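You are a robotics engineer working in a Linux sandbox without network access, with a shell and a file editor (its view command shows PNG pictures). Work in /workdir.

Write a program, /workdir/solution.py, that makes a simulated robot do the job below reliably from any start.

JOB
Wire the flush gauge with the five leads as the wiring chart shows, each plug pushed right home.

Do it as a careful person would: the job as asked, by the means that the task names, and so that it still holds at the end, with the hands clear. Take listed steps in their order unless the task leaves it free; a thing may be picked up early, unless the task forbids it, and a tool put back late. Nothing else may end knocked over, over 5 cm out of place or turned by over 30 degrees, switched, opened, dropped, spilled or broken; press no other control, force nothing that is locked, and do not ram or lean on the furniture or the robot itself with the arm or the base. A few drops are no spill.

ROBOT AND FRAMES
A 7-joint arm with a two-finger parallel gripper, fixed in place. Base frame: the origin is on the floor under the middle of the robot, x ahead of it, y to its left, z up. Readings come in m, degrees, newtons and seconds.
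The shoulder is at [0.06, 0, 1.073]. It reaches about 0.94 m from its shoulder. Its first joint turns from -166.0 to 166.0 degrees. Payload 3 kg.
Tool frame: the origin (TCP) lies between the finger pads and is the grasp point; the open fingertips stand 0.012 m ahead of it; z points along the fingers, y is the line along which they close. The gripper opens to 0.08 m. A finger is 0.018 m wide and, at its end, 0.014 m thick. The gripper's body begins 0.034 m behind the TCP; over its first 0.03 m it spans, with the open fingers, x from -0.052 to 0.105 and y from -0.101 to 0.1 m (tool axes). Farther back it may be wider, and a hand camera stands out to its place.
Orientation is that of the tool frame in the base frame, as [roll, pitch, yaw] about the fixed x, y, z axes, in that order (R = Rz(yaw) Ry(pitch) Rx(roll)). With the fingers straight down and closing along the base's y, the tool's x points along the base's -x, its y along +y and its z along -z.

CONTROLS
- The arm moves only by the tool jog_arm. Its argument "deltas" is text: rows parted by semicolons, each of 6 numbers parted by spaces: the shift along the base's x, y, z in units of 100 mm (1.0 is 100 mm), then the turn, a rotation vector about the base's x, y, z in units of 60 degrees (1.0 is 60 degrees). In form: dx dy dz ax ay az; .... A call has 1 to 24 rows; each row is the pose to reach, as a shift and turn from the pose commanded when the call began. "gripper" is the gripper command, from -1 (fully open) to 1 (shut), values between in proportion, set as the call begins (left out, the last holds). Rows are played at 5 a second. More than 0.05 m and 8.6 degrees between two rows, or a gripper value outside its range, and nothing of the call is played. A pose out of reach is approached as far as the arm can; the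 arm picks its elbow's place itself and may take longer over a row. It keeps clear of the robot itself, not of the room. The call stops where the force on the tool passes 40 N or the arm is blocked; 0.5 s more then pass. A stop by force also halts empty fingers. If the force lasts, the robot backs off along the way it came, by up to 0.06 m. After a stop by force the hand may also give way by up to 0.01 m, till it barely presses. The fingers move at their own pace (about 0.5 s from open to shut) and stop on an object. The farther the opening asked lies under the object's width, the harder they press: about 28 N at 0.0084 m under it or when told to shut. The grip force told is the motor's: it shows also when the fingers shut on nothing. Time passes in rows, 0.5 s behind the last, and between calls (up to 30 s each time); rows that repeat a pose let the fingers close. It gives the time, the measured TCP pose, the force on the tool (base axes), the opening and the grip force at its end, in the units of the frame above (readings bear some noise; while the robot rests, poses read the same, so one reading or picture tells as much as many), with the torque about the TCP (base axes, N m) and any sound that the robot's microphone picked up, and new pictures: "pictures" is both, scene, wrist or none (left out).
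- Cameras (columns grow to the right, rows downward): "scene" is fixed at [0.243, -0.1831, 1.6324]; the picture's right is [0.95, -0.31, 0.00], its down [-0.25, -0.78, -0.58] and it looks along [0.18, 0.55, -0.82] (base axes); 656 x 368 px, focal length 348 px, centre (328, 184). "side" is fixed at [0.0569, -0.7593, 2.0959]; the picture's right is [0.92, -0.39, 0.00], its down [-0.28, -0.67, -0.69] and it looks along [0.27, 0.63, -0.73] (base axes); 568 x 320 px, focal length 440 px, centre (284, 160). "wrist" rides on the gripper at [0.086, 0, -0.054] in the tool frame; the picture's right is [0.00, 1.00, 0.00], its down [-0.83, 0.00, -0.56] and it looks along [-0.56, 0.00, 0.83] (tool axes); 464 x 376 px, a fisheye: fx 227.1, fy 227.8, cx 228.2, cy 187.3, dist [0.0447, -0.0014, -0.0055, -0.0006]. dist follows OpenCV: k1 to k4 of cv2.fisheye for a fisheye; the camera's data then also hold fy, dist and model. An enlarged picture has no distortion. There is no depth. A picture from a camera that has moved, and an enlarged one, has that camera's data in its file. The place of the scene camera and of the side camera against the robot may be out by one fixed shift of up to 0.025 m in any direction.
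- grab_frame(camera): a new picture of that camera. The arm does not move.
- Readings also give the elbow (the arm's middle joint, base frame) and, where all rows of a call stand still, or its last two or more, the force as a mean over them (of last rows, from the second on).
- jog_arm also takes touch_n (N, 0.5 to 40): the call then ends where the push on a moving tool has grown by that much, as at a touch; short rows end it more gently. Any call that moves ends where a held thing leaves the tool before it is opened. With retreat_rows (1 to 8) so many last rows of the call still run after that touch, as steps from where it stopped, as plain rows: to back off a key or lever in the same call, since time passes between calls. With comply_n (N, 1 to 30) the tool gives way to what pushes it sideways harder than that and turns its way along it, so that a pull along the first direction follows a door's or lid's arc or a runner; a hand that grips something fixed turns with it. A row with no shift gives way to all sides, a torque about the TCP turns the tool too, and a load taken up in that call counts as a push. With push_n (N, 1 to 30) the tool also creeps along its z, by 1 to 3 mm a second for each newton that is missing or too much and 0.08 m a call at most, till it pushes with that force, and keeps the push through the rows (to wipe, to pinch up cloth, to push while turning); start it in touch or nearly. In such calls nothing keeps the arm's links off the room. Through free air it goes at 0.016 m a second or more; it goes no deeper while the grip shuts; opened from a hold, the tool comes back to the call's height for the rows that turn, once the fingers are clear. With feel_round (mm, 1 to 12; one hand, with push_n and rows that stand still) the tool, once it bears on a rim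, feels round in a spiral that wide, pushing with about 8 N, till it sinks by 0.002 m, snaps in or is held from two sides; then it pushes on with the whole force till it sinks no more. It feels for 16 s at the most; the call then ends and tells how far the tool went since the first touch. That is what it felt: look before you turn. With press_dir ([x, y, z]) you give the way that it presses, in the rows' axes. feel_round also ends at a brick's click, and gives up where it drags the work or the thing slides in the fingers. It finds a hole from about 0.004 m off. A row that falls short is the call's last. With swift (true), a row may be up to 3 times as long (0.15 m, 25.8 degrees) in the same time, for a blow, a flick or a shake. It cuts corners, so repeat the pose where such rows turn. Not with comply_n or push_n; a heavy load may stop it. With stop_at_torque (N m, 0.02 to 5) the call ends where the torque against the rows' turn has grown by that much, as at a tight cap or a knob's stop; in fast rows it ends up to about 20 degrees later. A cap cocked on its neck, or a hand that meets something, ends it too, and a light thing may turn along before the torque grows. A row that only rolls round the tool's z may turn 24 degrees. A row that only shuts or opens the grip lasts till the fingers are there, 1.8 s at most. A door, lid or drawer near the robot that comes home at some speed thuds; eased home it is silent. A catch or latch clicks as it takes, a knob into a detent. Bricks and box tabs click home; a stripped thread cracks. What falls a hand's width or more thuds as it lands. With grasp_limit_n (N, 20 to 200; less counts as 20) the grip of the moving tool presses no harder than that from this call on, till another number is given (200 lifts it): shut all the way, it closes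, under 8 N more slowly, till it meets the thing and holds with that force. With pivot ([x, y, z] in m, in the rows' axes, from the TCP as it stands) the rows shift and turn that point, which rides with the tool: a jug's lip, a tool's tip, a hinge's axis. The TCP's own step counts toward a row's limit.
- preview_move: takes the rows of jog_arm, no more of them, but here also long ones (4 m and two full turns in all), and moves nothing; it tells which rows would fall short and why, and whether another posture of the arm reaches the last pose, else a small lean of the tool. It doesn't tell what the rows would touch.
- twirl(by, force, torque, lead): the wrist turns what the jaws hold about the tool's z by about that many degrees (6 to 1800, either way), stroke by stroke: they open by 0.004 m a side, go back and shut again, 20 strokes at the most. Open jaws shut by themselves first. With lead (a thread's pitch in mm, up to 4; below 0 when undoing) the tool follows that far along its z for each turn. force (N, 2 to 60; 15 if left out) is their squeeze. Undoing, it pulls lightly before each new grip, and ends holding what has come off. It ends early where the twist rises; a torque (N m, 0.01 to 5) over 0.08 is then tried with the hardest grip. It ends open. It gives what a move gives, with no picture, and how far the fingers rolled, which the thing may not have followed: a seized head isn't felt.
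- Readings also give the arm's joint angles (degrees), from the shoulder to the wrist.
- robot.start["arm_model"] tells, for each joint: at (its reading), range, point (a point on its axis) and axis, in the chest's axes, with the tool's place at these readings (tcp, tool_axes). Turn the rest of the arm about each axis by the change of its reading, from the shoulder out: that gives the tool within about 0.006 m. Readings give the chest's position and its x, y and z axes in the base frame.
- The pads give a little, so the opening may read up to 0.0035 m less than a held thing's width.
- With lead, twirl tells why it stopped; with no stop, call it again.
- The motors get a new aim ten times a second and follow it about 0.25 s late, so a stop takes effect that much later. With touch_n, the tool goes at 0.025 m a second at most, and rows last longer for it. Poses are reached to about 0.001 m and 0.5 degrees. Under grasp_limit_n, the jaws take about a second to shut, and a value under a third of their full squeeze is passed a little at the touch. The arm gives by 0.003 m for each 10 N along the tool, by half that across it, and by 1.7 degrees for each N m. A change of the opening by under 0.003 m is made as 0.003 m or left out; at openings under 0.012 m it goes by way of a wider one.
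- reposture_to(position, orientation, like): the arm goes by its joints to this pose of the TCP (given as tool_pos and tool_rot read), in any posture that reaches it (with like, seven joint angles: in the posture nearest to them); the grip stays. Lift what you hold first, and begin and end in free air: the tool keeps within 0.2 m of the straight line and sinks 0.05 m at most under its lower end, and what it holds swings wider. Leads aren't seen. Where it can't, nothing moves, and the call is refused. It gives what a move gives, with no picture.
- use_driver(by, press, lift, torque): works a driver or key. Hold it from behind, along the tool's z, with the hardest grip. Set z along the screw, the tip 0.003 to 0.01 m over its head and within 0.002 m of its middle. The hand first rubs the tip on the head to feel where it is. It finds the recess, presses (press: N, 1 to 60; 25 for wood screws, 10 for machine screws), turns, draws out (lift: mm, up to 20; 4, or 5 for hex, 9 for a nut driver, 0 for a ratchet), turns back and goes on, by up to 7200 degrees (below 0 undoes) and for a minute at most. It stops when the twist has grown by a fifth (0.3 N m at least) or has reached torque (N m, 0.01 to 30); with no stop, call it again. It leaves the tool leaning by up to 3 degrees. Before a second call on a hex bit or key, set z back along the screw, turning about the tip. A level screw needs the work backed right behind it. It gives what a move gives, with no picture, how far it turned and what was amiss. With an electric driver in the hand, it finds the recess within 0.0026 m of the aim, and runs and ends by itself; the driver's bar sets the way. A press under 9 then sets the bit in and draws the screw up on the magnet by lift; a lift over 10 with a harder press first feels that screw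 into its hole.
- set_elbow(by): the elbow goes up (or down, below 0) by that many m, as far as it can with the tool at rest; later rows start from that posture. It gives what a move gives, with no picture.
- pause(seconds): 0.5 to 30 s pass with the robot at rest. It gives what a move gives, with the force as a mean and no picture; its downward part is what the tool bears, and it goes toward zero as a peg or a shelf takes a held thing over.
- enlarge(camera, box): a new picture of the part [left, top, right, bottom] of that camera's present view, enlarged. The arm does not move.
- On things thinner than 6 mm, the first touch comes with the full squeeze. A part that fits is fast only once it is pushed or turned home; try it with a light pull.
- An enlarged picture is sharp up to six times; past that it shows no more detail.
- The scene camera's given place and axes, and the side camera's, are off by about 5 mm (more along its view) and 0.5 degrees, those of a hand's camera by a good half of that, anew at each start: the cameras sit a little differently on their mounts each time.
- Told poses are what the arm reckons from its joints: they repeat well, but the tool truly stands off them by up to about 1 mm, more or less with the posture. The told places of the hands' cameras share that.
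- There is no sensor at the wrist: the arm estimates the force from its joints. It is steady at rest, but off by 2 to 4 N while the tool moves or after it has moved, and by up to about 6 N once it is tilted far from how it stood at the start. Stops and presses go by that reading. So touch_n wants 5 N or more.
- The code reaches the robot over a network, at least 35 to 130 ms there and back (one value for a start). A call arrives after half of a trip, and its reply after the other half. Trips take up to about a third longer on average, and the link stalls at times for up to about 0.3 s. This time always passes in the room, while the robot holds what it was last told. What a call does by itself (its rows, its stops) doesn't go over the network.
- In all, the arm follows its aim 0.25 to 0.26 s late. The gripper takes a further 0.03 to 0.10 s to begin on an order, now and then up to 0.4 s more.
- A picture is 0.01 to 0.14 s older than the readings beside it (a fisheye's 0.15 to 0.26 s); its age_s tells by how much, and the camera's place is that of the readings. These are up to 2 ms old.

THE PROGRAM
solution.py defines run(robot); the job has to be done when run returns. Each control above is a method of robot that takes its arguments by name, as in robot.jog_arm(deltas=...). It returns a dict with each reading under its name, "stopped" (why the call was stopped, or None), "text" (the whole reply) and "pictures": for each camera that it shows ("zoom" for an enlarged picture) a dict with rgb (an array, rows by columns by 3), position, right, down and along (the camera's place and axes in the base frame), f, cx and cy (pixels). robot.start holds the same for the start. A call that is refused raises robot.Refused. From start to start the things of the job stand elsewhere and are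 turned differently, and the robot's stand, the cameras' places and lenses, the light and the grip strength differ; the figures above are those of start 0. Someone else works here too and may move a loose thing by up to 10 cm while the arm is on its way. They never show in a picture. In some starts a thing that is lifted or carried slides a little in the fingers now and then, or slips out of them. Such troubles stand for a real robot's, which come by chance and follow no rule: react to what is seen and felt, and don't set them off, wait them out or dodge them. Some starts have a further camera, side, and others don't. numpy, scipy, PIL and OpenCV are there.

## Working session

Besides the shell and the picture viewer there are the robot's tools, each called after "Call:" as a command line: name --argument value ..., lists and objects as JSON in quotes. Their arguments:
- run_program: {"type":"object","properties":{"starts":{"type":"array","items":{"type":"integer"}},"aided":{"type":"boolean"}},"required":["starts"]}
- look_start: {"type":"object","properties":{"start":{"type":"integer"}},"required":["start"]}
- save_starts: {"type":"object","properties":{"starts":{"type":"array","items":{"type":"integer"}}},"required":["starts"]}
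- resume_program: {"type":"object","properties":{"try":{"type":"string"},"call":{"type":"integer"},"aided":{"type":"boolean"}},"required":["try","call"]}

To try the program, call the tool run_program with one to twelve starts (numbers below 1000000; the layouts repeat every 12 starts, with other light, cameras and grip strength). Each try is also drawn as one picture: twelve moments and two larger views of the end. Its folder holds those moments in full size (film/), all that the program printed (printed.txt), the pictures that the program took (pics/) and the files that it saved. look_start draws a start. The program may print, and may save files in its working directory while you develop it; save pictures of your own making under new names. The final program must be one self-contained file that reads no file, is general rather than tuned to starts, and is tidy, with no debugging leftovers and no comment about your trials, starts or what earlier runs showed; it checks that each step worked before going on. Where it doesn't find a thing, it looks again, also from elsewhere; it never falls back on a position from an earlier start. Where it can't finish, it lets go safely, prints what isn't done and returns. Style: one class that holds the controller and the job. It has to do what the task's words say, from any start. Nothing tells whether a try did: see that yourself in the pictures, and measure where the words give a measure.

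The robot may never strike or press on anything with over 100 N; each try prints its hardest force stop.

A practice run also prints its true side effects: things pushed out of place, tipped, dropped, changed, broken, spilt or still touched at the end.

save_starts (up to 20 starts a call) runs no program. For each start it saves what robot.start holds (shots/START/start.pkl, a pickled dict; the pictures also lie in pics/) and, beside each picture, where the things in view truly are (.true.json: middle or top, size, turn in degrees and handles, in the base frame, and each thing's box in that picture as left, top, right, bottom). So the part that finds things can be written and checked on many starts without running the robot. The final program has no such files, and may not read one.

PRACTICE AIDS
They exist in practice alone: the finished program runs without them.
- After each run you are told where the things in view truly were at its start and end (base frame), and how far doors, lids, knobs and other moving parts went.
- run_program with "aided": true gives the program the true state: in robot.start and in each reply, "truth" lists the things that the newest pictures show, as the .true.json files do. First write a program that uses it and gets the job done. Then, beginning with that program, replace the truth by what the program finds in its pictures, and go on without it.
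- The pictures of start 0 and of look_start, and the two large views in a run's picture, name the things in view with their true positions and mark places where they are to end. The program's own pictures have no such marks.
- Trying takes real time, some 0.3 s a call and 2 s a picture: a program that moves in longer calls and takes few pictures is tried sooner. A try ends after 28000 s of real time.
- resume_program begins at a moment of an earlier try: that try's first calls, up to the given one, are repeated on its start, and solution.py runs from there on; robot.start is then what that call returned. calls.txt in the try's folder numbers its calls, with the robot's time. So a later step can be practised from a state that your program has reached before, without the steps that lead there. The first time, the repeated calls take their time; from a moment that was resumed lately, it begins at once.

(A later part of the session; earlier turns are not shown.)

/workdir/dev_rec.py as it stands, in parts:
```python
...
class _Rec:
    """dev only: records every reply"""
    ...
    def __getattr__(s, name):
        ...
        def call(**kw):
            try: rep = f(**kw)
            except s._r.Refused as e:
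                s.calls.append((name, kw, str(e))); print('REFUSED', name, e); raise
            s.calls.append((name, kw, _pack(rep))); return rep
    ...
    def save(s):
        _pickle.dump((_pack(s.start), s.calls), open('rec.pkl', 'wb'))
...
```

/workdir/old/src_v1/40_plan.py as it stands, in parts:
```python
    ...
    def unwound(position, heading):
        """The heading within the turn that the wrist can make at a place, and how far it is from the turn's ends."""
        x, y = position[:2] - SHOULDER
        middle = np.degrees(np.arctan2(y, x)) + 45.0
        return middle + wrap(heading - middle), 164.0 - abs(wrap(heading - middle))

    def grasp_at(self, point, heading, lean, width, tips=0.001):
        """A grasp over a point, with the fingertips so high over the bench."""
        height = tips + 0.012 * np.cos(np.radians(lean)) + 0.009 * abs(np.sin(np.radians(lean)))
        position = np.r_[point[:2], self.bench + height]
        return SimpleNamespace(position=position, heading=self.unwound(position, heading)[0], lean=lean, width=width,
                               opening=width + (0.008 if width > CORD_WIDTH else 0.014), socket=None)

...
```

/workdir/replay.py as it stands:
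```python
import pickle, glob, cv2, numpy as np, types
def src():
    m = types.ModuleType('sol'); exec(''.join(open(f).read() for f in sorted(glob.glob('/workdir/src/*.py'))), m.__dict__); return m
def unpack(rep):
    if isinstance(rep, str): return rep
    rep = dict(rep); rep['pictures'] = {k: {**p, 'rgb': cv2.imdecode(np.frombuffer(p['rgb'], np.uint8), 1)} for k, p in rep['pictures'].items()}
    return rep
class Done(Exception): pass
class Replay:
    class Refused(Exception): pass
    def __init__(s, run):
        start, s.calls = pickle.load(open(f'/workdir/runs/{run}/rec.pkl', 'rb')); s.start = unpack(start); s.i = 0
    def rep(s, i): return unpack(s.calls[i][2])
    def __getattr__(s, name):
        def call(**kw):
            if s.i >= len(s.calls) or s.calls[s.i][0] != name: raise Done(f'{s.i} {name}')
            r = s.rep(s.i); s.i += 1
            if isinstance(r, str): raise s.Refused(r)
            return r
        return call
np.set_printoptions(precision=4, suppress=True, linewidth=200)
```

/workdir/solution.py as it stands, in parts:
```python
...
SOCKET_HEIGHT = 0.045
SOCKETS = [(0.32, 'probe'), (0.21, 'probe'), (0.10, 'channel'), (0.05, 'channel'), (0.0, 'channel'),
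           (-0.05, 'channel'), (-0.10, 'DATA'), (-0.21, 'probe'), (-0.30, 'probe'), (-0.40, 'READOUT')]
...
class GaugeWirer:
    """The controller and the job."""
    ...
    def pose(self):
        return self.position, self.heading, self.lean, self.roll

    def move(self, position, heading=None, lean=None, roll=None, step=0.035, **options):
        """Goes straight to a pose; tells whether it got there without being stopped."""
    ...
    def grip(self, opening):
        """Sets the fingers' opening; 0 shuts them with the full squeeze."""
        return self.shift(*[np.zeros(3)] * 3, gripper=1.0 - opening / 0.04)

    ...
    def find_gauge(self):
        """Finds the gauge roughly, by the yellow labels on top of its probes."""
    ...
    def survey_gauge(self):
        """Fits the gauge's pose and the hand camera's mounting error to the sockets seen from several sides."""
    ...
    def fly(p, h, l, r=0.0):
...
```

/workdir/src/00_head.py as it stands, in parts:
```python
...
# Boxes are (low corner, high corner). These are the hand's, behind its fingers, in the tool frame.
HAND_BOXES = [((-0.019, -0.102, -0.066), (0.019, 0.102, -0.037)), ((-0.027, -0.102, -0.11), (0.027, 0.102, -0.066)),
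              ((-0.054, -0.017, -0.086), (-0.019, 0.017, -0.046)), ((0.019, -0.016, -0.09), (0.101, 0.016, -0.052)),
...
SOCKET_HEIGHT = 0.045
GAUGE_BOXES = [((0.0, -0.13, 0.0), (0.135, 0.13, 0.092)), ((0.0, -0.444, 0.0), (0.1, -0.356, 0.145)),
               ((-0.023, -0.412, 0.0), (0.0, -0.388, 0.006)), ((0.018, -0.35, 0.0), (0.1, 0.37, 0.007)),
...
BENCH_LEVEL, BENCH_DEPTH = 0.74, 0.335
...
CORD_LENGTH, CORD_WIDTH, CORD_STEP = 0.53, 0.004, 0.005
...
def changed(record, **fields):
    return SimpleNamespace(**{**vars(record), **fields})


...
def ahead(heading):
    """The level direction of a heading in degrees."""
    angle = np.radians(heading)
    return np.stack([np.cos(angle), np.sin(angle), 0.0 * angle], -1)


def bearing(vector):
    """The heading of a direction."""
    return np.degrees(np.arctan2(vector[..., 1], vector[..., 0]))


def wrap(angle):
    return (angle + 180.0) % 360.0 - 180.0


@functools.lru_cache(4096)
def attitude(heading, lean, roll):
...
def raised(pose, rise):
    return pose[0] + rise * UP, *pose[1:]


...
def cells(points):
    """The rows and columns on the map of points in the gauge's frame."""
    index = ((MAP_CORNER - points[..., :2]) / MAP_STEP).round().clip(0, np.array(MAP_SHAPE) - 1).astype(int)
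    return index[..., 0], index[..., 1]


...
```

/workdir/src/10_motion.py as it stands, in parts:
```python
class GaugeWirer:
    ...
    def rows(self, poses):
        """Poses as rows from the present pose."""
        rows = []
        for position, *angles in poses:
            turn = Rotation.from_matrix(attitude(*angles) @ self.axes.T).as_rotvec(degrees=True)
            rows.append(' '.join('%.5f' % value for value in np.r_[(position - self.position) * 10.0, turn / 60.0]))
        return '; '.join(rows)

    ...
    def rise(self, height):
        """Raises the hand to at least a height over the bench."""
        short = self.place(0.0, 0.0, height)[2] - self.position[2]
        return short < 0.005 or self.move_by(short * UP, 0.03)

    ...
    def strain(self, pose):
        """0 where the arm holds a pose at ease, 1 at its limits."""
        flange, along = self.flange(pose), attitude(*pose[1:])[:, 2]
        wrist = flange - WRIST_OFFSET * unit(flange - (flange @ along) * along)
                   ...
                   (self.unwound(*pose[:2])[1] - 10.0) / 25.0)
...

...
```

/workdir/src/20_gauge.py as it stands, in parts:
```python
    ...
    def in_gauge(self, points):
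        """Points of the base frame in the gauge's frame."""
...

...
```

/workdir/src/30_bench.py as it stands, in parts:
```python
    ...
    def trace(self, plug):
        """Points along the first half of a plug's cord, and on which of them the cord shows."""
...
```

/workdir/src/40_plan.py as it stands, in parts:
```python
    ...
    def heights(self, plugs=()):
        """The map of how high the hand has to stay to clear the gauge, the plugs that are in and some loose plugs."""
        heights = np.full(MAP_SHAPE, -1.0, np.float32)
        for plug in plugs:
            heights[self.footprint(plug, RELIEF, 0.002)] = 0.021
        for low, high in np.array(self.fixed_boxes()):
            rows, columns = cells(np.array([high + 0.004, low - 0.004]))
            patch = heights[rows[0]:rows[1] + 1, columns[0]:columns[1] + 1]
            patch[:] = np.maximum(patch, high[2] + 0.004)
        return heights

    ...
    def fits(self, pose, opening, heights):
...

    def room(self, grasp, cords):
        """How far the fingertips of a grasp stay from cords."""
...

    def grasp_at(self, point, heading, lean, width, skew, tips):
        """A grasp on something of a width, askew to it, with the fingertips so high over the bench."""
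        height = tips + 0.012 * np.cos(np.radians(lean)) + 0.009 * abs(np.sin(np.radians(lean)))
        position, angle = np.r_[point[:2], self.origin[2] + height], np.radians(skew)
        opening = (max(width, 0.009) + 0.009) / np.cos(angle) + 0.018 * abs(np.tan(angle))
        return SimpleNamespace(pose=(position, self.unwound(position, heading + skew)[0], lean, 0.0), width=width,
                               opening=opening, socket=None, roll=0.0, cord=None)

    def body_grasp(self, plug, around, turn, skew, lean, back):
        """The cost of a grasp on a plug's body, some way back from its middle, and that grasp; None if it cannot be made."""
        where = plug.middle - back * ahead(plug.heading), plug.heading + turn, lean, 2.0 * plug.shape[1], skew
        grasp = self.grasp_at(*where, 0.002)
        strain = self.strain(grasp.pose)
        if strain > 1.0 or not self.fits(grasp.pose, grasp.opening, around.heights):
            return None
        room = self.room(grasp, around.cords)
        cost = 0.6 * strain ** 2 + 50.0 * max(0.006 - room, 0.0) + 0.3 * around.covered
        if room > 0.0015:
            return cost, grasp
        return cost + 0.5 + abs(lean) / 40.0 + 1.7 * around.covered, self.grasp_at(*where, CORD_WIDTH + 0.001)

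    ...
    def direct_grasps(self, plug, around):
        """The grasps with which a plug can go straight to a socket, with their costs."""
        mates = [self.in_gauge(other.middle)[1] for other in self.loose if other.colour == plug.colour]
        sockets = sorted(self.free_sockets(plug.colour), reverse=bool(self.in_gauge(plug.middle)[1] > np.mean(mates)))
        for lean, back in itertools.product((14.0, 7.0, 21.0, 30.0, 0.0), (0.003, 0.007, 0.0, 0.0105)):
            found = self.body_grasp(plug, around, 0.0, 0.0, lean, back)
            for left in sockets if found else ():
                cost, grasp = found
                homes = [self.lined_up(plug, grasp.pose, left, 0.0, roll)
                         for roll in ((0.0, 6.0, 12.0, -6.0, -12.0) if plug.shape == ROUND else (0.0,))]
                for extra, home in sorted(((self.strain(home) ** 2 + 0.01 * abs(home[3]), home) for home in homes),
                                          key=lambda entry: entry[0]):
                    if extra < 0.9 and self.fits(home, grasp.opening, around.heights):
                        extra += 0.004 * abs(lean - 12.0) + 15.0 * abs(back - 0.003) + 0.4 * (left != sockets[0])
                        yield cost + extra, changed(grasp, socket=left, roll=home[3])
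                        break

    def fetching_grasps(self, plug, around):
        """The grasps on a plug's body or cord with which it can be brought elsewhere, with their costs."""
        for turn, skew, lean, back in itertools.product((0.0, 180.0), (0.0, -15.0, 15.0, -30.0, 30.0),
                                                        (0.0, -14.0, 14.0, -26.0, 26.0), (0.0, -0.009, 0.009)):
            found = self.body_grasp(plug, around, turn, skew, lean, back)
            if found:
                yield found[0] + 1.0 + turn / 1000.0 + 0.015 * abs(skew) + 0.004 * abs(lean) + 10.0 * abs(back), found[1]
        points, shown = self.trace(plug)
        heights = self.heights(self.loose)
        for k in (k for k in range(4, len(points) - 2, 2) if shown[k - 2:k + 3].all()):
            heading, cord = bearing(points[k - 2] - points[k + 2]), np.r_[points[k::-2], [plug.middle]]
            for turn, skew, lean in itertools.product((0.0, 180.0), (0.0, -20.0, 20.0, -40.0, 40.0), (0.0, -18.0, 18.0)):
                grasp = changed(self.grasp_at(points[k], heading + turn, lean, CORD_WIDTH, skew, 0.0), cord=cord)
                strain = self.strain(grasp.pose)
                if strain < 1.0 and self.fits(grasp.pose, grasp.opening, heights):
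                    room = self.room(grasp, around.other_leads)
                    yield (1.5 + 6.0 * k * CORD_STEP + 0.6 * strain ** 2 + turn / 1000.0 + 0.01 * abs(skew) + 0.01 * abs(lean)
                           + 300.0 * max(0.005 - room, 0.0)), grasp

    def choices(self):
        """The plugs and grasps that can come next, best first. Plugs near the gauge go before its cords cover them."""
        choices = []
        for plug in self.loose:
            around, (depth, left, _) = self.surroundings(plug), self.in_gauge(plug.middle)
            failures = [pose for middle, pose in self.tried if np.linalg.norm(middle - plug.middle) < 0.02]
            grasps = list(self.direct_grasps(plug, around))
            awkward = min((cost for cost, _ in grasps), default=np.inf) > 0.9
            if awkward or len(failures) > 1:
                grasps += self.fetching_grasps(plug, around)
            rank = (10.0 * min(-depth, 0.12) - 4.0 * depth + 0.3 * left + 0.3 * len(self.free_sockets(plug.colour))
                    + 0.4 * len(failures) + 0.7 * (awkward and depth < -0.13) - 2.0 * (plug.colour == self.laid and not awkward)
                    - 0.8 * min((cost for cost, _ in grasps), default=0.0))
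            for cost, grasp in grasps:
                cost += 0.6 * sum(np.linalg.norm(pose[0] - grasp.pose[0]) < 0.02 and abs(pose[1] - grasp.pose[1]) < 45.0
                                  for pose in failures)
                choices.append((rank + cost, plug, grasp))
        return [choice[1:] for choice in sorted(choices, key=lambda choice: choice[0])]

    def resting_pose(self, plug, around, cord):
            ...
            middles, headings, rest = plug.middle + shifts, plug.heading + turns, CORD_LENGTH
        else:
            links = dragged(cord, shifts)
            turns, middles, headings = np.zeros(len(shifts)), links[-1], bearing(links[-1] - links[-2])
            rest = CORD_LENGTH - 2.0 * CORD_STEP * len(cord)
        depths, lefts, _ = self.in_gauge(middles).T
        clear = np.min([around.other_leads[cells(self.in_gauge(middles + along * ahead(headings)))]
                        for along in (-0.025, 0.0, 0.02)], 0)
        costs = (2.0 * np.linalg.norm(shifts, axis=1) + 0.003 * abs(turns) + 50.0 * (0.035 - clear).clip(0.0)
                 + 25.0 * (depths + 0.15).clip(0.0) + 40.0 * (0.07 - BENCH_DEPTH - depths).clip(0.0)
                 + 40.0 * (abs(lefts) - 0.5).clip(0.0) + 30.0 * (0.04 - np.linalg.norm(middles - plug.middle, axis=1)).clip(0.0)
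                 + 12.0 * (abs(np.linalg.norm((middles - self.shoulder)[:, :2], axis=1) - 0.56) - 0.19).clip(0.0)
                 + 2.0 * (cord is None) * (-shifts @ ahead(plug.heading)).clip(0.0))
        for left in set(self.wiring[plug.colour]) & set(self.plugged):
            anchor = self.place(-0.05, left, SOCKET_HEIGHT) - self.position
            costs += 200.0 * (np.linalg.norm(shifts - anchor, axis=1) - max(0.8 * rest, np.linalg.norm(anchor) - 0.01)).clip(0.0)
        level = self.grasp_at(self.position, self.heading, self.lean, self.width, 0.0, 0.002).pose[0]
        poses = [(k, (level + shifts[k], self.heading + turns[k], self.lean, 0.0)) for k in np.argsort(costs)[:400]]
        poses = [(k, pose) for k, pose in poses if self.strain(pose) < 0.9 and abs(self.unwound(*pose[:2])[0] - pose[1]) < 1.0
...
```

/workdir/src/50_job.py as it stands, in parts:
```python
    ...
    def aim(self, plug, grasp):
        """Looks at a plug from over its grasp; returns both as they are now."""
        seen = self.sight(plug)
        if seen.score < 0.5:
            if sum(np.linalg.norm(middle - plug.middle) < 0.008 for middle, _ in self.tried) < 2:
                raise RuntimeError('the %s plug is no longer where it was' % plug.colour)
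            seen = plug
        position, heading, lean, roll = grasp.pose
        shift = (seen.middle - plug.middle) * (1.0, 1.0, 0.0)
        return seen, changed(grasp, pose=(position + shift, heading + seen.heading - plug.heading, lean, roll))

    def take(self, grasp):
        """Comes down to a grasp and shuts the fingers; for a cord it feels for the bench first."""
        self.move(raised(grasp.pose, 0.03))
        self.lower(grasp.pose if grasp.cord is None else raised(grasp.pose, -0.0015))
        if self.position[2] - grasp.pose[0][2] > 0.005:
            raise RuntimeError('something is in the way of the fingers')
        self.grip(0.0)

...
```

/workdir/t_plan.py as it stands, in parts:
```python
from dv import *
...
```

```bash
cd /workdir; python t_plan.py 016_start13 016_start15 016_start17 016_start21; cat t_lay.py; python t_lay.py
```

```text
016_start13 10 cpu 2.1 1.3
   1 blue [ -80. -417.] <[ -82. -408.   16.] h-50 l14 o37 fetch> rest [-152. -428.   16.] h-50 cpu 0.1
   2 black [ -70. -292.] <[ -58. -185.   14.] h44 l18 o39 cord 10> rest [-208. -435.   16.] h44 cpu 0.1
   9 red [-301. -293.] <[-301. -293.   17.] h55 l-26 o37 fetch> rest [-171. -353.   17.] h55 cpu 0.1
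   NO GRASP black [-30. 303.]
016_start15 9 cpu 2.1 1.3
   1 blue [-76. 264.] <[-75. 273.  14.] h85 l0 o23 fetch> rest [-155.  283.   14.] h85 cpu 0.1
   3 black [-61. 148.] <[ -63. -100.   12.] h36 l0 o39 cord 24> rest [-313.  150.   14.] h36 cpu 0.2
   7 red [-297.  253.] <[-297.  250.   17.] h90 l30 o23 ->0.32 r0> 
   8 yellow [-162. -248.] <[-166. -238.   17.] h-65 l0 o23 ->0.1 r0> 
   9 green [-188.  176.] <[-188.  165.   17.] h90 l0 o23 ->-0.05 r0> 
016_start17 9 cpu 1.8 1.8
   1 green [-40. 131.] <[-70.  81.  14.] h34 l18 o26 cord 5> rest [-210.  231.   16.] h34 cpu 0.1
   2 blue [ -50. -340.] <[-71. -43.  14.] h-36 l18 o39 cord 29> rest [-201.  207.   16.] h-36 cpu 0.5
   3 blue [-94. 246.] <[-92. 255.  14.] h95 l0 o29 fetch> rest [-172.  255.   14.] h95 cpu 0.1
   5 black [-114. -261.] <[-115. -251.   17.] h-85 l0 o28 ->-0.1 r0> 
   6 black [-135.  334.] <[-135.  331.   16.] h90 l21 o28 ->-0.1 r0> 
   7 red [-244. -358.] <[-244. -355.   17.] h-90 l30 o23 ->0.05 r0> 
   9 yellow [-209. -141.] <[-209. -141.   14.] h90 l0 o23 fetch> rest [-169. -211.   14.] h90 cpu 0.1
016_start21 10 cpu 1.4 1.3
   1 green [ -31. -255.] <[-90. -77.  12.] h-35 l0 o39 cord 18> rest [-240.   63.   14.] h-35 cpu 0.1
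   2 black [ -58. -431.] <[ -58. -431.   17.] h-115 l-26 o42 fetch> rest [-158. -441.   17.] h-115 cpu 0.1
   3 black [-66. 148.] <[-52. -79.  14.] h36 l18 o39 cord 22> rest [ -72. -119.   16.] h36 cpu 0.7
   5 green [-147.  325.] <[-145.  315.   17.] h100 l30 o23 ->-0.05 r0> 
   7 yellow [-222. -188.] <[-222. -185.   17.] h-95 l30 o23 ->0.1 r0> 
   9 blue [-160.  237.] <[-160.  226.   17.] h90 l0 o23 ->0.0 r0> 
   10 red [-283. -343.] <[-284. -352.   17.] h-65 l-26 o37 fetch> rest [-184. -452.   17.] h-65 cpu 0.1
import json,glob,numpy as np
F={0:(0.555,0.39),1:(0.605,0.34),2:(0.605,0.34),5:(0.605,0.34),3:(0.655,0.24),4:(0.555,0.29),6:(0.605,0.24),7:(0.555,0.24),9:(0.555,0.24),8:(0.555,0.34),10:(0.555,0.34),11:(0.655,0.29)}
def layout(s):
    P={}
    for f in glob.glob(f'/workdir/shots/{s}/pics/*.true.json'):
        d=json.load(open(f)); d=d if isinstance(d,list) else d.get('things',d)
        for t in d:
            if 'plug' in t['name']: P[(t['name'].split()[0],tuple(t['centre']))]=t
    return P
if __name__=='__main__':
  for s in range(12):
    P=layout(s); fx,fy=F[s]
    print('L%d'%s,F[s],' '.join('%s(%d,%d,%d,z%d,t%d)'%(k[0][:3],(k[1][0]-fx)*1000,(k[1][1]-fy)*1000,(t['yaw']+270)%360-180,(k[1][2]-.74)*1000+.5,t['tilt']) for k,t in sorted(P.items(),key=lambda kv:-kv[0][1][0])))
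L0 (0.555, 0.39) gre(-19,150,81,z7,t90) bla(-25,255,83,z6,t90) blu(-43,-432,-86,z7,t90) gre(-104,-428,-89,z7,t90) blu(-107,148,87,z7,t90) bla(-132,-324,-108,z6,t90) yel(-228,-260,-90,z7,t90) yel(-234,330,91,z7,t90) red(-290,253,88,z7,t90) red(-309,-338,-92,z7,t90)
L1 (0.605, 0.34) bla(-27,301,86,z6,t90) bla(-70,-289,-94,z6,t90) blu(-78,-441,-84,z7,t90) blu(-136,147,96,z7,t90) gre(-160,-272,-87,z7,t90) gre(-195,319,93,z7,t90) yel(-217,-219,-82,z7,t90) red(-250,297,85,z7,t90) red(-301,-290,-96,z7,t90) yel(-301,364,97,z7,t90)
L2 (0.605, 0.34) bla(-24,-449,-82,z6,t90) blu(-31,311,87,z7,t90) blu(-61,-280,-93,z8,t89) gre(-93,-373,-82,z7,t90) bla(-105,135,98,z6,t90) gre(-180,212,98,z7,t90) yel(-245,-357,-90,z7,t90) yel(-247,234,90,z7,t90) red(-286,434,90,z7,t90) red(-288,-158,-90,z7,t90)
L3 (0.655, 0.24) bla(-62,137,89,z6,t90) bla(-71,-453,-91,z6,t90) blu(-77,261,86,z7,t90) blu(-117,-329,-94,z7,t90) yel(-164,-248,-66,z7,t90) gre(-168,-412,-85,z7,t90) gre(-189,174,88,z8,t88) yel(-231,327,96,z7,t90) red(-291,-340,-90,z7,t90) red(-297,250,91,z7,t90)
L4 (0.555, 0.29) bla(-41,355,87,z6,t90) yel(-55,-156,-83,z7,t90) bla(-112,-226,-97,z6,t90) blu(-152,290,89,z7,t90) yel(-157,426,100,z7,t90) blu(-159,-301,-91,z7,t90) gre(-170,148,86,z7,t90) red(-171,-179,-84,z7,t90) gre(-218,-441,-95,z7,t90) red(-264,404,100,z7,t90)
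L5 (0.605, 0.34) gre(-41,128,57,z7,t90) blu(-49,-340,-85,z7,t90) blu(-94,242,78,z7,t90) bla(-114,-260,-88,z7,t89) bla(-135,330,92,z6,t90) gre(-163,-435,-102,z7,t90) yel(-207,451,90,z7,t90) yel(-209,-140,-90,z7,t90) red(-245,-358,-88,z7,t90) red(-267,232,92,z7,t90)
L6 (0.605, 0.24) blu(-32,325,90,z7,t90) blu(-32,-265,-90,z7,t90) bla(-86,-371,-94,z6,t90) bla(-99,215,102,z6,t90) gre(-180,248,87,z7,t90) red(-191,417,79,z7,t90) gre(-212,-341,-93,z7,t90) yel(-266,-308,-95,z7,t90) yel(-290,272,121,z7,t90) red(-300,-163,-101,z7,t90)
L7 (0.555, 0.24) bla(-32,-325,-85,z6,t90) blu(-72,-424,-86,z7,t90) bla(-81,264,95,z6,t90) yel(-112,-223,-82,z7,t90) blu(-117,166,94,z7,t90) gre(-170,271,81,z8,t89) yel(-198,361,98,z7,t90) gre(-252,-315,-97,z7,t90) red(-288,-248,-89,z7,t90) red(-302,344,91,z7,t90)
L8 (0.555, 0.34) bla(-17,218,87,z6,t90) bla(-44,-372,-93,z6,t90) blu(-110,-405,-87,z7,t90) blu(-143,185,93,z7,t90) gre(-169,333,88,z7,t90) gre(-188,-258,-92,z7,t90) red(-215,433,75,z7,t90) yel(-240,-238,-90,z7,t90) yel(-263,347,90,z7,t90) red(-296,-147,-101,z7,t90)
L9 (0.555, 0.24) gre(-32,-252,-76,z7,t90) bla(-58,-441,-89,z6,t90) bla(-66,147,91,z6,t90) gre(-148,324,101,z7,t90) blu(-155,-354,-90,z7,t90) blu(-160,237,90,z7,t90) yel(-165,403,84,z7,t90) yel(-222,-186,-96,z7,t90) red(-265,254,88,z7,t90) red(-282,-337,-92,z7,t90)
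L10 (0.555, 0.34) bla(-18,363,91,z6,t90) yel(-30,-115,88,z7,t90) bla(-30,-227,-91,z6,t90) blu(-31,289,84,z7,t90) gre(-75,143,67,z7,t90) gre(-116,-438,-95,z7,t90) blu(-125,-291,-92,z7,t90) yel(-184,441,-87,z7,t90) red(-297,349,89,z7,t90) red(-309,-241,-91,z7,t90)
L11 (0.655, 0.29) blu(-33,-315,-81,z7,t90) bla(-37,153,83,z6,t90) bla(-125,-426,-99,z6,t90) gre(-143,332,85,z7,t90) red(-188,375,84,z7,t90) blu(-192,249,119,z11,t92) gre(-204,-256,-96,z7,t90) yel(-225,455,83,z7,t90) yel(-232,-110,-111,z7,t90) red(-279,-205,-92,z7,t90)
```

View /workdir/start0/pics/000_scene.png

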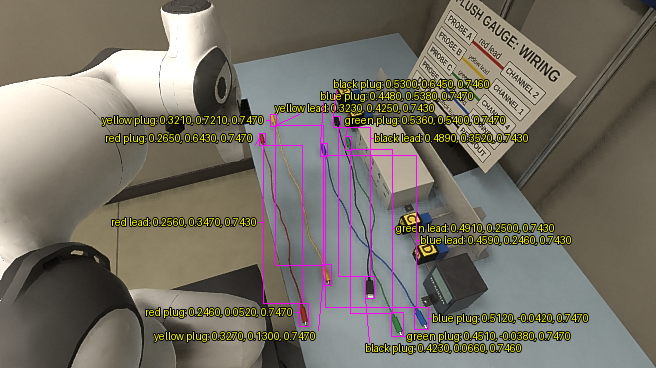

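```bash
cd /workdir; python - <<'E'
import re
p='src/40_plan.py'; s=open(p).read()
s=s.replace('''            rows, columns = cells(np.array([high + 0.004, low - 0.004]))
            patch = heights[rows[0]:rows[1] + 1, columns[0]:columns[1] + 1]
            patch[:] = np.maximum(patch, high[2] + 0.004)''','''            rows, columns = cells(np.array([high + 0.002, low - 0.002]))
            patch = heights[rows[0]:rows[1] + 1, columns[0]:columns[1] + 1]
            patch[:] = np.maximum(patch, high[2] + 0.003)''')
s=s.replace('''        """A grasp on something of a width, askew to it, with the fingertips so high over the bench."""''','''        """A grasp on something of a width that lies askew to the hand, with the fingertips so high over the bench."""''')
s=s.replace("self.unwound(position, heading + skew)[0]","self.unwound(position, heading)[0]")
s=s.replace('''    def body_grasp(self, plug, around, turn, skew, lean, back):''','''    def body_grasp(self, plug, around, heading, lean, back):''')
s=s.replace("where = plug.middle - back * ahead(plug.heading), plug.heading + turn, lean, 2.0 * plug.shape[1], skew","where = plug.middle - back * ahead(plug.heading), heading, lean, 2.0 * plug.shape[1], askew(heading, plug.heading)")
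s=s.replace("self.body_grasp(plug, around, 0.0, 0.0, lean, back)","self.body_grasp(plug, around, plug.heading, lean, back)")
a=s.index("        for turn, skew, lean, back in itertools.product((0.0, 180.0), (0.0, -15.0"); b=s.index("    def choices(self):")
s=s[:a]+'''        headings = self.facing + np.arange(0.0, 360.0, 15.0)
        for heading, lean, back in itertools.product(headings[askew(headings, plug.heading) < 36.0],
                                                     (0.0, -13.0, 13.0, -26.0, 26.0), np.linspace(-0.012, 0.012, 9)):
            found = self.body_grasp(plug, around, heading, lean, back)
            if found:
                yield found[0] + 1.0 + 0.015 * askew(heading, plug.heading) + 0.004 * abs(lean) + 15.0 * abs(back), found[1]
        points, shown = self.trace(plug)
        heights, least = self.heights(self.loose), np.inf
        for place in np.arange(2.0, len(points) - 3.0, 0.5):
            k, base = int(place), 1.5 + 6.0 * place * CORD_STEP
            if base > least + 0.5 or not shown[k - 2:k + 3].all():
                continue
            point, course = (points[k] + points[int(place + 0.5)]) / 2, bearing(points[k - 2] - points[k + 2])
            for heading, lean in itertools.product(headings[askew(headings, course) < 48.0], (0.0, -18.0, 18.0)):
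                grasp = self.grasp_at(point, heading, lean, CORD_WIDTH, askew(heading, course), 0.0)
                if self.fits(grasp.pose, grasp.opening, heights) and self.strain(grasp.pose) < 1.0:
                    cost = (base + 0.6 * self.strain(grasp.pose) ** 2 + 0.01 * askew(heading, course) + 0.01 * abs(lean)
                            + 300.0 * max(0.005 - self.room(grasp, around.other_leads), 0.0))
                    least = min(least, cost)
                    yield cost, changed(grasp, cord=np.r_[points[k::-2], [plug.middle]])

'''+s[b:]
s=s.replace('''                 + 25.0 * (depths + 0.15).clip(0.0) + 40.0 * (0.07 - BENCH_DEPTH - depths).clip(0.0)
''','''                 + 25.0 * (depths + 0.09 + 0.06 * abs(ahead(headings) @ self.frame[1])).clip(0.0)
                 + 40.0 * (0.07 - BENCH_DEPTH - np.minimum(depths, self.in_gauge(self.position + shifts)[:, 0])).clip(0.0)
''')
open(p,'w').write(s)
p='src/00_head.py'; s=open(p).read()
s=s.replace('''@functools.lru_cache(4096)''','''def askew(heading, other):
    """The smaller angle between two lines."""
    return abs(wrap(2.0 * (heading - other))) / 2.0


@functools.lru_cache(4096)''')
open(p,'w').write(s)
E
python t_plan.py 016_start13 016_start15 016_start17 016_start21
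```

```text
016_start13 10 cpu 2.6 4.5
   1 black [-30. 303.] <[-38. 160.  12.] h90 l0 o19 cord 13> rest [-238.  240.   14.] h90 cpu 0.2
   2 blue [ -80. -417.] <[ -80. -417.   16.] h135 l-13 o41 fetch> rest [-150. -437.   16.] h135 cpu 0.1
   3 black [ -70. -292.] <[ -58. -163.   12.] h90 l0 o18 cord 12> rest [-218.   47.   14.] h90 cpu 0.2
   10 red [-301. -293.] <[-301. -293.   17.] h60 l-26 o34 fetch> rest [-171. -353.   17.] h60 cpu 0.2
016_start15 9 cpu 2.7 3.9
   1 black [-61. 148.] <[-61. 160.  17.] h90 l0 o28 fetch> rest [-151.  130.   14.] h90 cpu 0.1
   2 blue [-76. 264.] <[-76. 264.  14.] h90 l0 o25 fetch> rest [-156.  274.   14.] h90 cpu 0.1
   6 red [-290. -342.] <[-290. -335.   14.] h-90 l0 o23 ->0.05 r0> 
   7 red [-297.  253.] <[-297.  250.   17.] h90 l30 o23 ->0.32 r0> 
   8 yellow [-162. -248.] <[-165. -242.   17.] h-65 l0 o23 ->0.1 r0> 
   9 green [-188.  176.] <[-188.  169.   17.] h90 l0 o23 ->-0.05 r0> 
016_start17 9 cpu 2.7 4.9
   1 green [-40. 131.] <[-78.  70.  12.] h30 l0 o28 cord 6> rest [-188. -180.   14.] h30 cpu 0.2
   2 blue [ -50. -340.] <[ -58. -164.   12.] h90 l0 o21 cord 16> rest [-268.   86.   14.] h90 cpu 0.2
   3 blue [-94. 246.] <[-92. 258.  14.] h90 l0 o27 fetch> rest [-172.  258.   14.] h90 cpu 0.1
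   5 black [-114. -261.] <[-115. -254.   17.] h-85 l0 o28 ->-0.1 r0> 
   6 black [-135.  334.] <[-135.  331.   16.] h90 l21 o28 ->-0.1 r0> 
   7 red [-244. -358.] <[-244. -355.   17.] h-90 l30 o23 ->0.05 r0> 
   9 yellow [-209. -141.] <[-209. -141.   14.] h90 l0 o23 fetch> rest [-169. -211.   14.] h90 cpu 0.2
016_start21 10 cpu 2.6 5.6
   1 green [ -31. -255.] <[ -79. -117.   12.] h-15 l0 o45 cord 13> rest [-239.  -37.   14.] h-15 cpu 0.1
   2 black [ -58. -431.] <[ -58. -431.   17.] h75 l26 o36 fetch> rest [-158. -441.   17.] h75 cpu 0.1
   3 black [-66. 148.] <[-66. 148.  16.] h90 l-13 o28 fetch> rest [-226.  218.   16.] h90 cpu 0.1
   5 green [-147.  325.] <[-145.  315.   17.] h100 l30 o23 ->-0.05 r0> 
   7 yellow [-222. -188.] <[-222. -185.   17.] h-95 l30 o23 ->0.1 r0> 
   9 blue [-160.  237.] <[-160.  230.   17.] h90 l0 o23 ->0.0 r0> 
   10 red [-283. -343.] <[-283. -343.   17.] h120 l26 o41 fetch> rest [-183. -443.   17.] h120 cpu 0.1
```

```bash
cd /workdir; cat > exp.py <<'E'

_LOG = open('log.txt', 'w', buffering=1)
_CAP = 1500
def _log(*a): print(*a, file=_LOG)
def _mm(p, n=0): return '(' + ','.join('%.*f' % (n, v) for v in _W.in_gauge(np.array(p))*1000) + ')'
def _f(x):
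    if isinstance(x, SimpleNamespace):
        d = vars(x)
        if 'middle' in d: return '<%s%s%s h%.1f p%.1f s%.2f>' % (x.colour, '|' if x.shape == ON_EDGE else '', _mm(x.middle, 1), wrap(x.heading), x.pitch, d.get('score', 0))
        if 'socket' in d: return '<G%s h%.0f l%.0f o%.0f %s>' % (_mm(x.pose[0]), x.pose[1], x.pose[2], x.opening*1000, 'cord%d' % len(x.cord) if x.cord is not None else 'fetch' if x.socket is None else '->%s r%.0f' % (x.socket, x.roll))
        return ''
    if isinstance(x, tuple) and len(x) == 4 and isinstance(x[0], np.ndarray): return '<P%s h%.0f l%.0f r%.0f>' % (_mm(x[0], 1), *x[1:])
    if isinstance(x, (list, tuple)): return ' '.join(_f(v) for v in x)
    if isinstance(x, np.ndarray): return ''
    if isinstance(x, float): return '%.4g' % x
    return str(x)
def _truths(w, since):
    out = {}
    for name, kw, rep in w.robot.calls[since:]:
        if isinstance(rep, dict):
            for t in rep.get('truth') or []:
                if 'plug' in t['name']: out[(t['name'], tuple(np.round(t['centre'], 2)))] = t
    return list(out.values())
def _tf(t): return '%s%s h%.0f t%s' % (t['name'][:3], _mm(t['centre']), wrap(t['yaw'] + 90), t['tilt'])
def _wrap(name):
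    f = getattr(GaugeWirer, name)
    def g(self, *a, **k):
        global _W; _W = self
        n0, t0 = len(self.robot.calls), _time.process_time()
        if name == 'scan' and self.reply['clock'] > _CAP: raise RuntimeError('CAP')
        if name == 'approach': _log('#%d t%.0f CHOICE %s' % (n0, self.reply['clock'], _f(a)))
        before = dict(self.plugged)
        try: r = f(self, *a, **k)
        except RuntimeError as e:
            if not getattr(e, 'told', 0): _log('#%d-%d %s TROUBLE %s | at %s w%s' % (n0, len(self.robot.calls), name, e, _mm(self.position, 1) if self.origin is not None else '', self.width))
            e.told = 1; raise
        r_ = _f(r) if name not in ('survey_gauge', 'choices', 'read_chart') else ''
        if name == 'scan':
            T = _truths(self, n0)
            r_ = ' '.join('%s(%.0f,%.0f,%.0f)' % (p.colour[:3], *(self.in_gauge(p.middle)[:2]*1000), wrap(p.heading)) for p in sorted(self.loose, key=lambda p: p.colour)) + ' plugged %d' % len(self.plugged)
            for t in T:
                d = self.in_gauge(np.array(t['centre']))
                if d[2] > 0.04 and -0.03 < d[0] and min(abs(d[1] - l) for l in SOCKETS) < 0.004:
                    if d[0] < -0.0205 or not any(abs(d[1] - l) < 0.004 for l in self.plugged): r_ += ' ODD ' + _tf(t)
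                elif not any(p.colour in t['name'] and np.linalg.norm((p.middle - t['centre'])[:2]) < 0.008 for p in self.loose): r_ += ' MISSED ' + _tf(t)
            if T:
                for p in self.loose:
                    if not any(p.colour in t['name'] and np.linalg.norm((p.middle - t['centre'])[:2]) < 0.008 for t in T): r_ += ' FALSE ' + _f(p)
        if name == 'survey_gauge': _log('STATE', *self.place(0, 0, SOCKET_HEIGHT), self.facing, *self.camera_error)
        if name == 'read_chart': r_ = str(r)
        if name == 'choices':
            none = [p for p in self.loose if not any(p is q for q, _ in r)]
            r_ = 'NO GRASP ' + _f(none) if none else ''
        if name == 'inspect': r_ = '%s %s %s' % (a[0], before[a[0]], 'ok' if a[0] in self.plugged else 'GONE')
        if name == 'sight':
            T = _truths(self, n0)
            r_ += ' from ' + _f(a[0]) + (' TRUE ' + _tf(min(T, key=lambda t: np.linalg.norm(t['centre'] - r.middle))) if T else '')
        if name in ('take', 'push_home', 'topple', 'lay'): r_ += ' at %s F%s w%s' % (_mm(self.position, 1), self.reply['wrist_force'], self.width)
        if name == 'approach' and r: return r
        if name in ('plug_in', 'aim', 'carry'): return r
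        _log('#%d-%d t%.0f cpu%.1f %s %s' % (n0, len(self.robot.calls), self.reply['clock'], _time.process_time() - t0, name, r_))
        return r
    setattr(GaugeWirer, name, g)
for _n in ('survey_gauge', 'read_chart', 'scan', 'inspect', 'choices', 'approach', 'sight', 'aim', 'take', 'topple', 'lay', 'carry', 'resting_pose', 'push_home', 'plug_in', 'put_away', 'work'):
    if hasattr(GaugeWirer, _n): _wrap(_n)
_fit = fit_plug
def fit_plug(plug, view, spans):
    r = _fit(plug, view, spans)
    if plug.middle[2] > 0.775: _log('   fit', _f(r))
    return r
_note = GaugeWirer.note
def _note2(self, reply):
    r = _note(self, reply)
    if self.origin is not None and (reply.get('stopped') or 'out of reach' in reply['text'] or reply.get('heard')):
        _log('   ! #%d %s h%.0f l%.0f F%s w%s %s %s %s' % (len(self.robot.calls) - 1, _mm(self.position, 1), self.heading, self.lean, reply['wrist_force'], self.width, reply.get('stopped') or '', reply.get('heard') or '', 'OUT OF REACH' if 'out of reach' in reply['text'] else ''))
    return r
GaugeWirer.note = _note2

def run(robot):
    robot = _Rec(robot)
    try:
        GaugeWirer(robot).run()
    finally:
        robot.save()
E
sed -i "s/; print('REFUSED', name, e); raise/; _log('   ! REFUSED', name, e); raise/" dev_rec.py
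cat > exp2.py <<'E'

def run(robot):
    robot = _Rec(robot)
    try:
        w = GaugeWirer(robot); w.find_gauge(); w.survey_gauge()
        for left in (0.265, -0.162):
            for depth, height in ((-0.03, 0.02), (-0.03, 0.035), (-0.07, 0.02), (-0.085, 0.02)):
                p = (w.place(depth, left, height), w.facing + 90, 0.0, 0.0)
                w.fly(raised(p, 0.2)); w.grip(0.02); w.move(raised(p, 0.06)); ok = w.move(p, 0.005, touch_n=6.0)
                out = [ok, _mm(w.position, 1)]
                for side in (1, -1):
                    w.move((w.place(depth, left + side*0.03, height), *p[1:]), 0.001, touch_n=6.0)
                    out += [round(w.in_gauge(w.position)[1]*1000, 1), w.reply['wrist_force'][1]]
                    w.move(p, 0.005)
                print(left, depth, height, out)
        for depth, left in ((-0.03, 0.21), (-0.03, 0.235), (-0.03, 0.245), (-0.05, 0.0), (-0.09, 0.0), (-0.03, -0.255), (-0.05, -0.41)):
            p = (w.place(depth, left, 0.02), w.facing + 90, 0.0, 0.0)
            w.fly(raised(p, 0.2)); w.move(raised(p, 0.13 if left < -0.3 else 0.06)); ok = w.move(p, 0.001, touch_n=6.0)
            print('down', ok, _mm(w.position, 1), w.reply['wrist_force'])
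        w.rise(0.22)
    finally:
        robot.save()
E
cat src/*.py dev_rec.py exp.py exp2.py > solution.py; python -c "import ast;ast.parse(open('solution.py').read())"
```

```text
(no output)
```

Call:
run_program --starts '[4]' --aided true

```text
start 4: the program ran to its end; ended at 306 s after 130 calls; force stops 0; side effects: none; picture: runs/018_start4/film.png
truly, at the start (base frame, m): red lead middle [0.338, 0.403, 0.743]; red plug middle [0.291, 0.695, 0.747], turned 10.0 degrees; red plug middle [0.384, 0.111, 0.747], turned -174.0 degrees; yellow lead middle [0.444, 0.424, 0.743]; yellow plug middle [0.398, 0.716, 0.747], turned 10.0 degrees; yellow plug middle [0.5, 0.133, 0.747], turned -173.0 degrees; green lead middle [0.356, 0.143, 0.743]; green plug middle [0.385, 0.438, 0.747], turned -4.0 degrees; green plug middle [0.337, -0.152, 0.747], turned 175.0 degrees; blue lead middle [0.4, 0.285, 0.743]; blue plug middle [0.403, 0.58, 0.747], turned -1.0 degrees; blue plug middle [0.396, -0.011, 0.747], turned 179.0 degrees; black lead middle [0.483, 0.354, 0.743]; black plug middle [0.514, 0.645, 0.746], turned -3.0 degrees; black plug middle [0.443, 0.063, 0.746], turned 173.0 degrees
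truly, at the end (base frame, m): red lead middle [0.338, 0.403, 0.743]; red plug middle [0.291, 0.695, 0.747], turned 10.0 degrees; red plug middle [0.384, 0.111, 0.747], turned -174.0 degrees; yellow lead middle [0.448, 0.415, 0.743]; yellow plug middle [0.4, 0.707, 0.748], turned 9.0 degrees; yellow plug middle [0.504, 0.124, 0.747], turned -171.0 degrees; green lead middle [0.356, 0.143, 0.743]; green plug middle [0.385, 0.438, 0.747], turned -4.0 degrees; green plug middle [0.337, -0.152, 0.747], turned 175.0 degrees; blue lead middle [0.4, 0.285, 0.743]; blue plug middle [0.403, 0.58, 0.747], turned -1.0 degrees; blue plug middle [0.396, -0.011, 0.747], turned 179.0 degrees; black lead middle [0.483, 0.353, 0.743]; black plug middle [0.514, 0.646, 0.746], turned -3.0 degrees; black plug middle [0.442, 0.062, 0.746], turned 174.0 degrees
0.265 -0.03 0.02 [True, '(-30.0,264.3,20.0)', np.float64(283.3), -2.3, np.float64(246.6), 1.9]
0.265 -0.03 0.035 [True, '(-30.3,264.7,35.7)', np.float64(285.1), 0.6, np.float64(245.6), 1.2]
0.265 -0.07 0.02 [True, '(-69.8,265.3,19.7)', np.float64(282.9), 2.4, np.float64(247.0), 1.1]
0.265 -0.085 0.02 [True, '(-85.5,265.0,19.5)', np.float64(283.4), -0.1, np.float64(246.7), 3.7]
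-0.162 -0.03 0.02 [False, '(-28.9,-162.4,26.9)', np.float64(-155.9), 0.3, np.float64(-166.5), 2.0]
-0.162 -0.03 0.035 [True, '(-29.4,-162.2,35.0)', np.float64(-149.4), 0.0, np.float64(-175.0), 2.5]
-0.162 -0.07 0.02 [False, '(-69.0,-161.9,26.9)', np.float64(-155.2), 2.0, np.float64(-164.5), 1.2]
-0.162 -0.085 0.02 [True, '(-84.5,-162.0,19.8)', np.float64(-151.0), 0.5, np.float64(-174.3), 3.1]
down False (-30.7,210.3,60.5) [-3.1, 1.6, 2.2]
down False (-30.8,234.7,61.1) [-1.1, 0.6, 2.2]
down False (-30.0,245.4,32.1) [-1.4, 2.7, 1.2]
down False (-49.3,0.7,60.6) [0.0, 1.0, 2.2]
down False (-88.9,0.6,60.3) [-0.7, 2.0, 2.6]
down True (-30.1,-255.5,19.6) [1.0, 1.5, 1.9]
down False (-49.0,-409.8,105.5) [-6.5, 2.0, 7.8]
```

```bash
cd /workdir; cat t_v.py; cat runs/018_start4/log.txt | tail -12; python - <<'E'
from dv import *
R=Replay('018_start4')
print([(i,n) for i,(n,k,r) in enumerate(R.calls[:40]) if n in('enlarge','grab_frame')])
for i,(n,k,r) in enumerate(R.calls[:40]):
    if n=='enlarge':
        for t in r['truth']:
            if 'plug' not in t['name'] and 'lead' not in t['name']: print(i,t)
        break
E
python t_v.py 018_start4:5,8,17,20
```

```text
from dv import *
import sys
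ims=[]
for a in sys.argv[1:]:
    run,idx=a.split(':'); R=Replay(run)
    for i in map(int,idx.split(',')):
        while R.calls[i][0]!='enlarge': i-=1
        im=R.rep(i)['pictures']['zoom']['rgb'][...,::-1].copy(); cv2.putText(im,str(i),(5,20),0,0.7,(255,255,255),2); ims.append(cv2.resize(im,(400,400)))
grid(ims,3,'v/a.png')
   ! #76 (-30.1,-175.0,34.7) h91 l-1 F[0.3, 2.5, 1.3] w0.0198 stopped in row 17: the force on the tool changed by as much as was asked; the commanded pose now lies on the row's line, as far along as the tool got  
   ! #82 (-69.0,-161.9,26.9) h90 l-0 F[0.2, 1.4, 3.9] w0.0198 stopped in row 14: the force on the tool changed by as much as was asked; the commanded pose now lies on the row's line, as far along as the tool got  
   ! #83 (-69.3,-155.2,26.8) h90 l-0 F[-0.4, 2.0, 4.5] w0.0194 stopped in row 9: the force on the tool changed by as much as was asked; the commanded pose now lies on the row's line, as far along as the tool got  
   ! #85 (-67.9,-164.5,26.7) h91 l0 F[-1.0, 1.2, 3.4] w0.0198 stopped in row 10: the force on the tool changed by as much as was asked; the commanded pose now lies on the row's line, as far along as the tool got  
   ! #92 (-84.8,-151.0,19.7) h90 l1 F[-0.4, 0.5, 1.2] w0.0198 stopped in row 14: the force on the tool changed by as much as was asked; the commanded pose now lies on the row's line, as far along as the tool got  
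   ! #94 (-85.1,-174.3,19.9) h91 l-1 F[0.4, 3.1, 2.8] w0.0198 stopped in row 17: the force on the tool changed by as much as was asked; the commanded pose now lies on the row's line, as far along as the tool got  
   ! #99 (-30.7,210.3,60.5) h90 l0 F[-3.1, 1.6, 2.2] w0.0194 stopped in row 23: the force on the tool changed by as much as was asked; the commanded pose now lies on the row's line, as far along as the tool got  
   ! #103 (-30.8,234.7,61.1) h90 l0 F[-1.1, 0.6, 2.2] w0.0194 stopped in row 23: the force on the tool changed by as much as was asked; the commanded pose now lies on the row's line, as far along as the tool got  
   ! #109 (-30.0,245.4,32.1) h91 l-0 F[-1.4, 2.7, 1.2] w0.0198 stopped in row 5: the force on the tool changed by as much as was asked; the commanded pose now lies on the row's line, as far along as the tool got  
   ! #113 (-49.3,0.7,60.6) h90 l-0 F[0.0, 1.0, 2.2] w0.0198 stopped in row 22: the force on the tool changed by as much as was asked; the commanded pose now lies on the row's line, as far along as the tool got  
   ! #117 (-88.9,0.6,60.3) h90 l-0 F[-0.7, 2.0, 2.6] w0.0198 stopped in row 24: the force on the tool changed by as much as was asked; the commanded pose now lies on the row's line, as far along as the tool got  
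   ! #128 (-49.0,-409.8,105.5) h90 l0 F[-6.5, 2.0, 7.8] w0.0198 stopped in row 24: the force on the tool changed by as much as was asked; the commanded pose now lies on the row's line, as far along as the tool got  
[(0, 'grab_frame'), (2, 'grab_frame'), (5, 'enlarge'), (8, 'enlarge'), (11, 'enlarge'), (14, 'enlarge'), (17, 'enlarge'), (20, 'enlarge'), (23, 'enlarge')]
5 {'name': 'wiring chart', 'centre': [0.864, 0.33, 0.946], 'size': [0.42, 0.145, 0.412], 'yaw': -90.0, 'tilt': 0, 'foot_top_z': [0.74, 1.152]}
```

View /workdir/v/a.png

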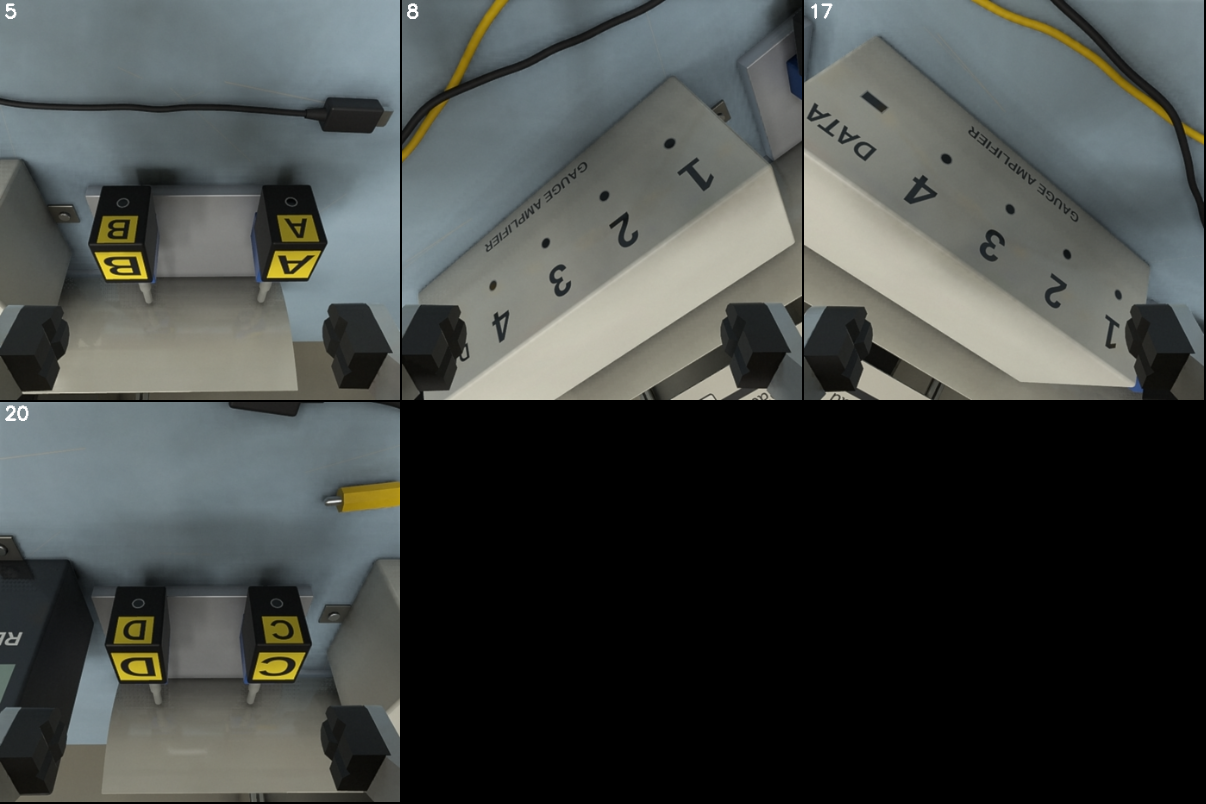

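```bash
cd /workdir; python - <<'E'
p='src/00_head.py'; s=open(p).read()
s=s.replace("((-0.019, -0.102, -0.066), (0.019, 0.102, -0.037)), ((-0.027, -0.102, -0.11), (0.027, 0.102, -0.066)),","((-0.021, -0.102, -0.085), (0.021, 0.102, -0.034)), ((-0.027, -0.102, -0.11), (0.027, 0.102, -0.085)),")
s=s.replace("(0.135, 0.13, 0.092)","(0.135, 0.13, 0.095)")
open(p,'w').write(s)
p='src/40_plan.py'; s=open(p).read()
s=s.replace("+ 50.0 * (0.035 - clear).clip(0.0)","+ (50.0 if cord is None else 20.0) * (0.035 - clear).clip(0.0)")
open(p,'w').write(s)
p='src/50_job.py'; s=open(p).read()
s=s.replace('''        self.move(raised(grasp.pose, 0.03))
''','''        self.move(raised(grasp.pose, 0.05))
''')
s=s.replace('''        position, heading, lean, roll = grasp.pose
        shift = (seen.middle - plug.middle) * (1.0, 1.0, 0.0)
        return seen, changed(grasp, pose=(position + shift, heading + seen.heading - plug.heading, lean, roll))
''','''        position, heading, lean, roll = grasp.pose
        shift, turn = (seen.middle - plug.middle) * (1.0, 1.0, 0.0), seen.heading - plug.heading
        if grasp.socket is None:
            shift, turn = shift - (shift @ ahead(heading)) * ahead(heading), 0.0
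        return seen, changed(grasp, pose=(position + shift, heading + turn, lean, roll))
''')
open(p,'w').write(s)
E
sed -i 's/^_CAP = .*/_CAP = 800/' exp.py
cat > mk.sh <<'E'
cd /workdir; cat src/*.py dev_rec.py exp.py $1 > solution.py; python -m pyflakes solution.py 2>/dev/null | head; python -c "import ast;ast.parse(open('solution.py').read())"
E
sh mk.sh; python t_plan.py 016_start13 016_start21
```

```text
016_start13 10 cpu 2.3 2.5
   1 black [-30. 303.] <[-32. 250.  12.] h90 l0 o21 cord 4> rest [-152.  260.   14.] h90 cpu 0.1
   2 black [ -70. -292.] <[ -70. -251.   12.] h90 l0 o18 cord 3> rest [-170. -361.   14.] h90 cpu 0.1
   3 blue [ -80. -417.] <[ -81. -414.   16.] h135 l-13 o41 fetch> rest [-151. -434.   16.] h135 cpu 0.1
   10 red [-301. -293.] <[-301. -293.   17.] h60 l-26 o34 fetch> rest [-171. -353.   17.] h60 cpu 0.1
016_start21 10 cpu 2.7 5.7
   1 green [ -31. -255.] <[ -30. -258.   14.] h90 l0 o29 fetch> rest [-150. -448.   14.] h90 cpu 0.1
   2 black [ -58. -431.] <[ -57. -437.   17.] h75 l26 o36 fetch> rest [-157. -447.   17.] h75 cpu 0.1
   3 black [-66. 148.] <[-66. 148.  16.] h90 l-13 o28 fetch> rest [-226.  218.   16.] h90 cpu 0.1
   5 green [-147.  325.] <[-145.  315.   17.] h100 l30 o23 ->-0.05 r0> 
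   7 yellow [-222. -188.] <[-222. -185.   17.] h-95 l30 o23 ->0.1 r0> 
   9 blue [-160.  237.] <[-160.  226.   17.] h90 l0 o23 ->0.0 r0> 
   10 red [-283. -343.] <[-283. -343.   17.] h120 l26 o41 fetch> rest [-183. -443.   17.] h120 cpu 0.1
```

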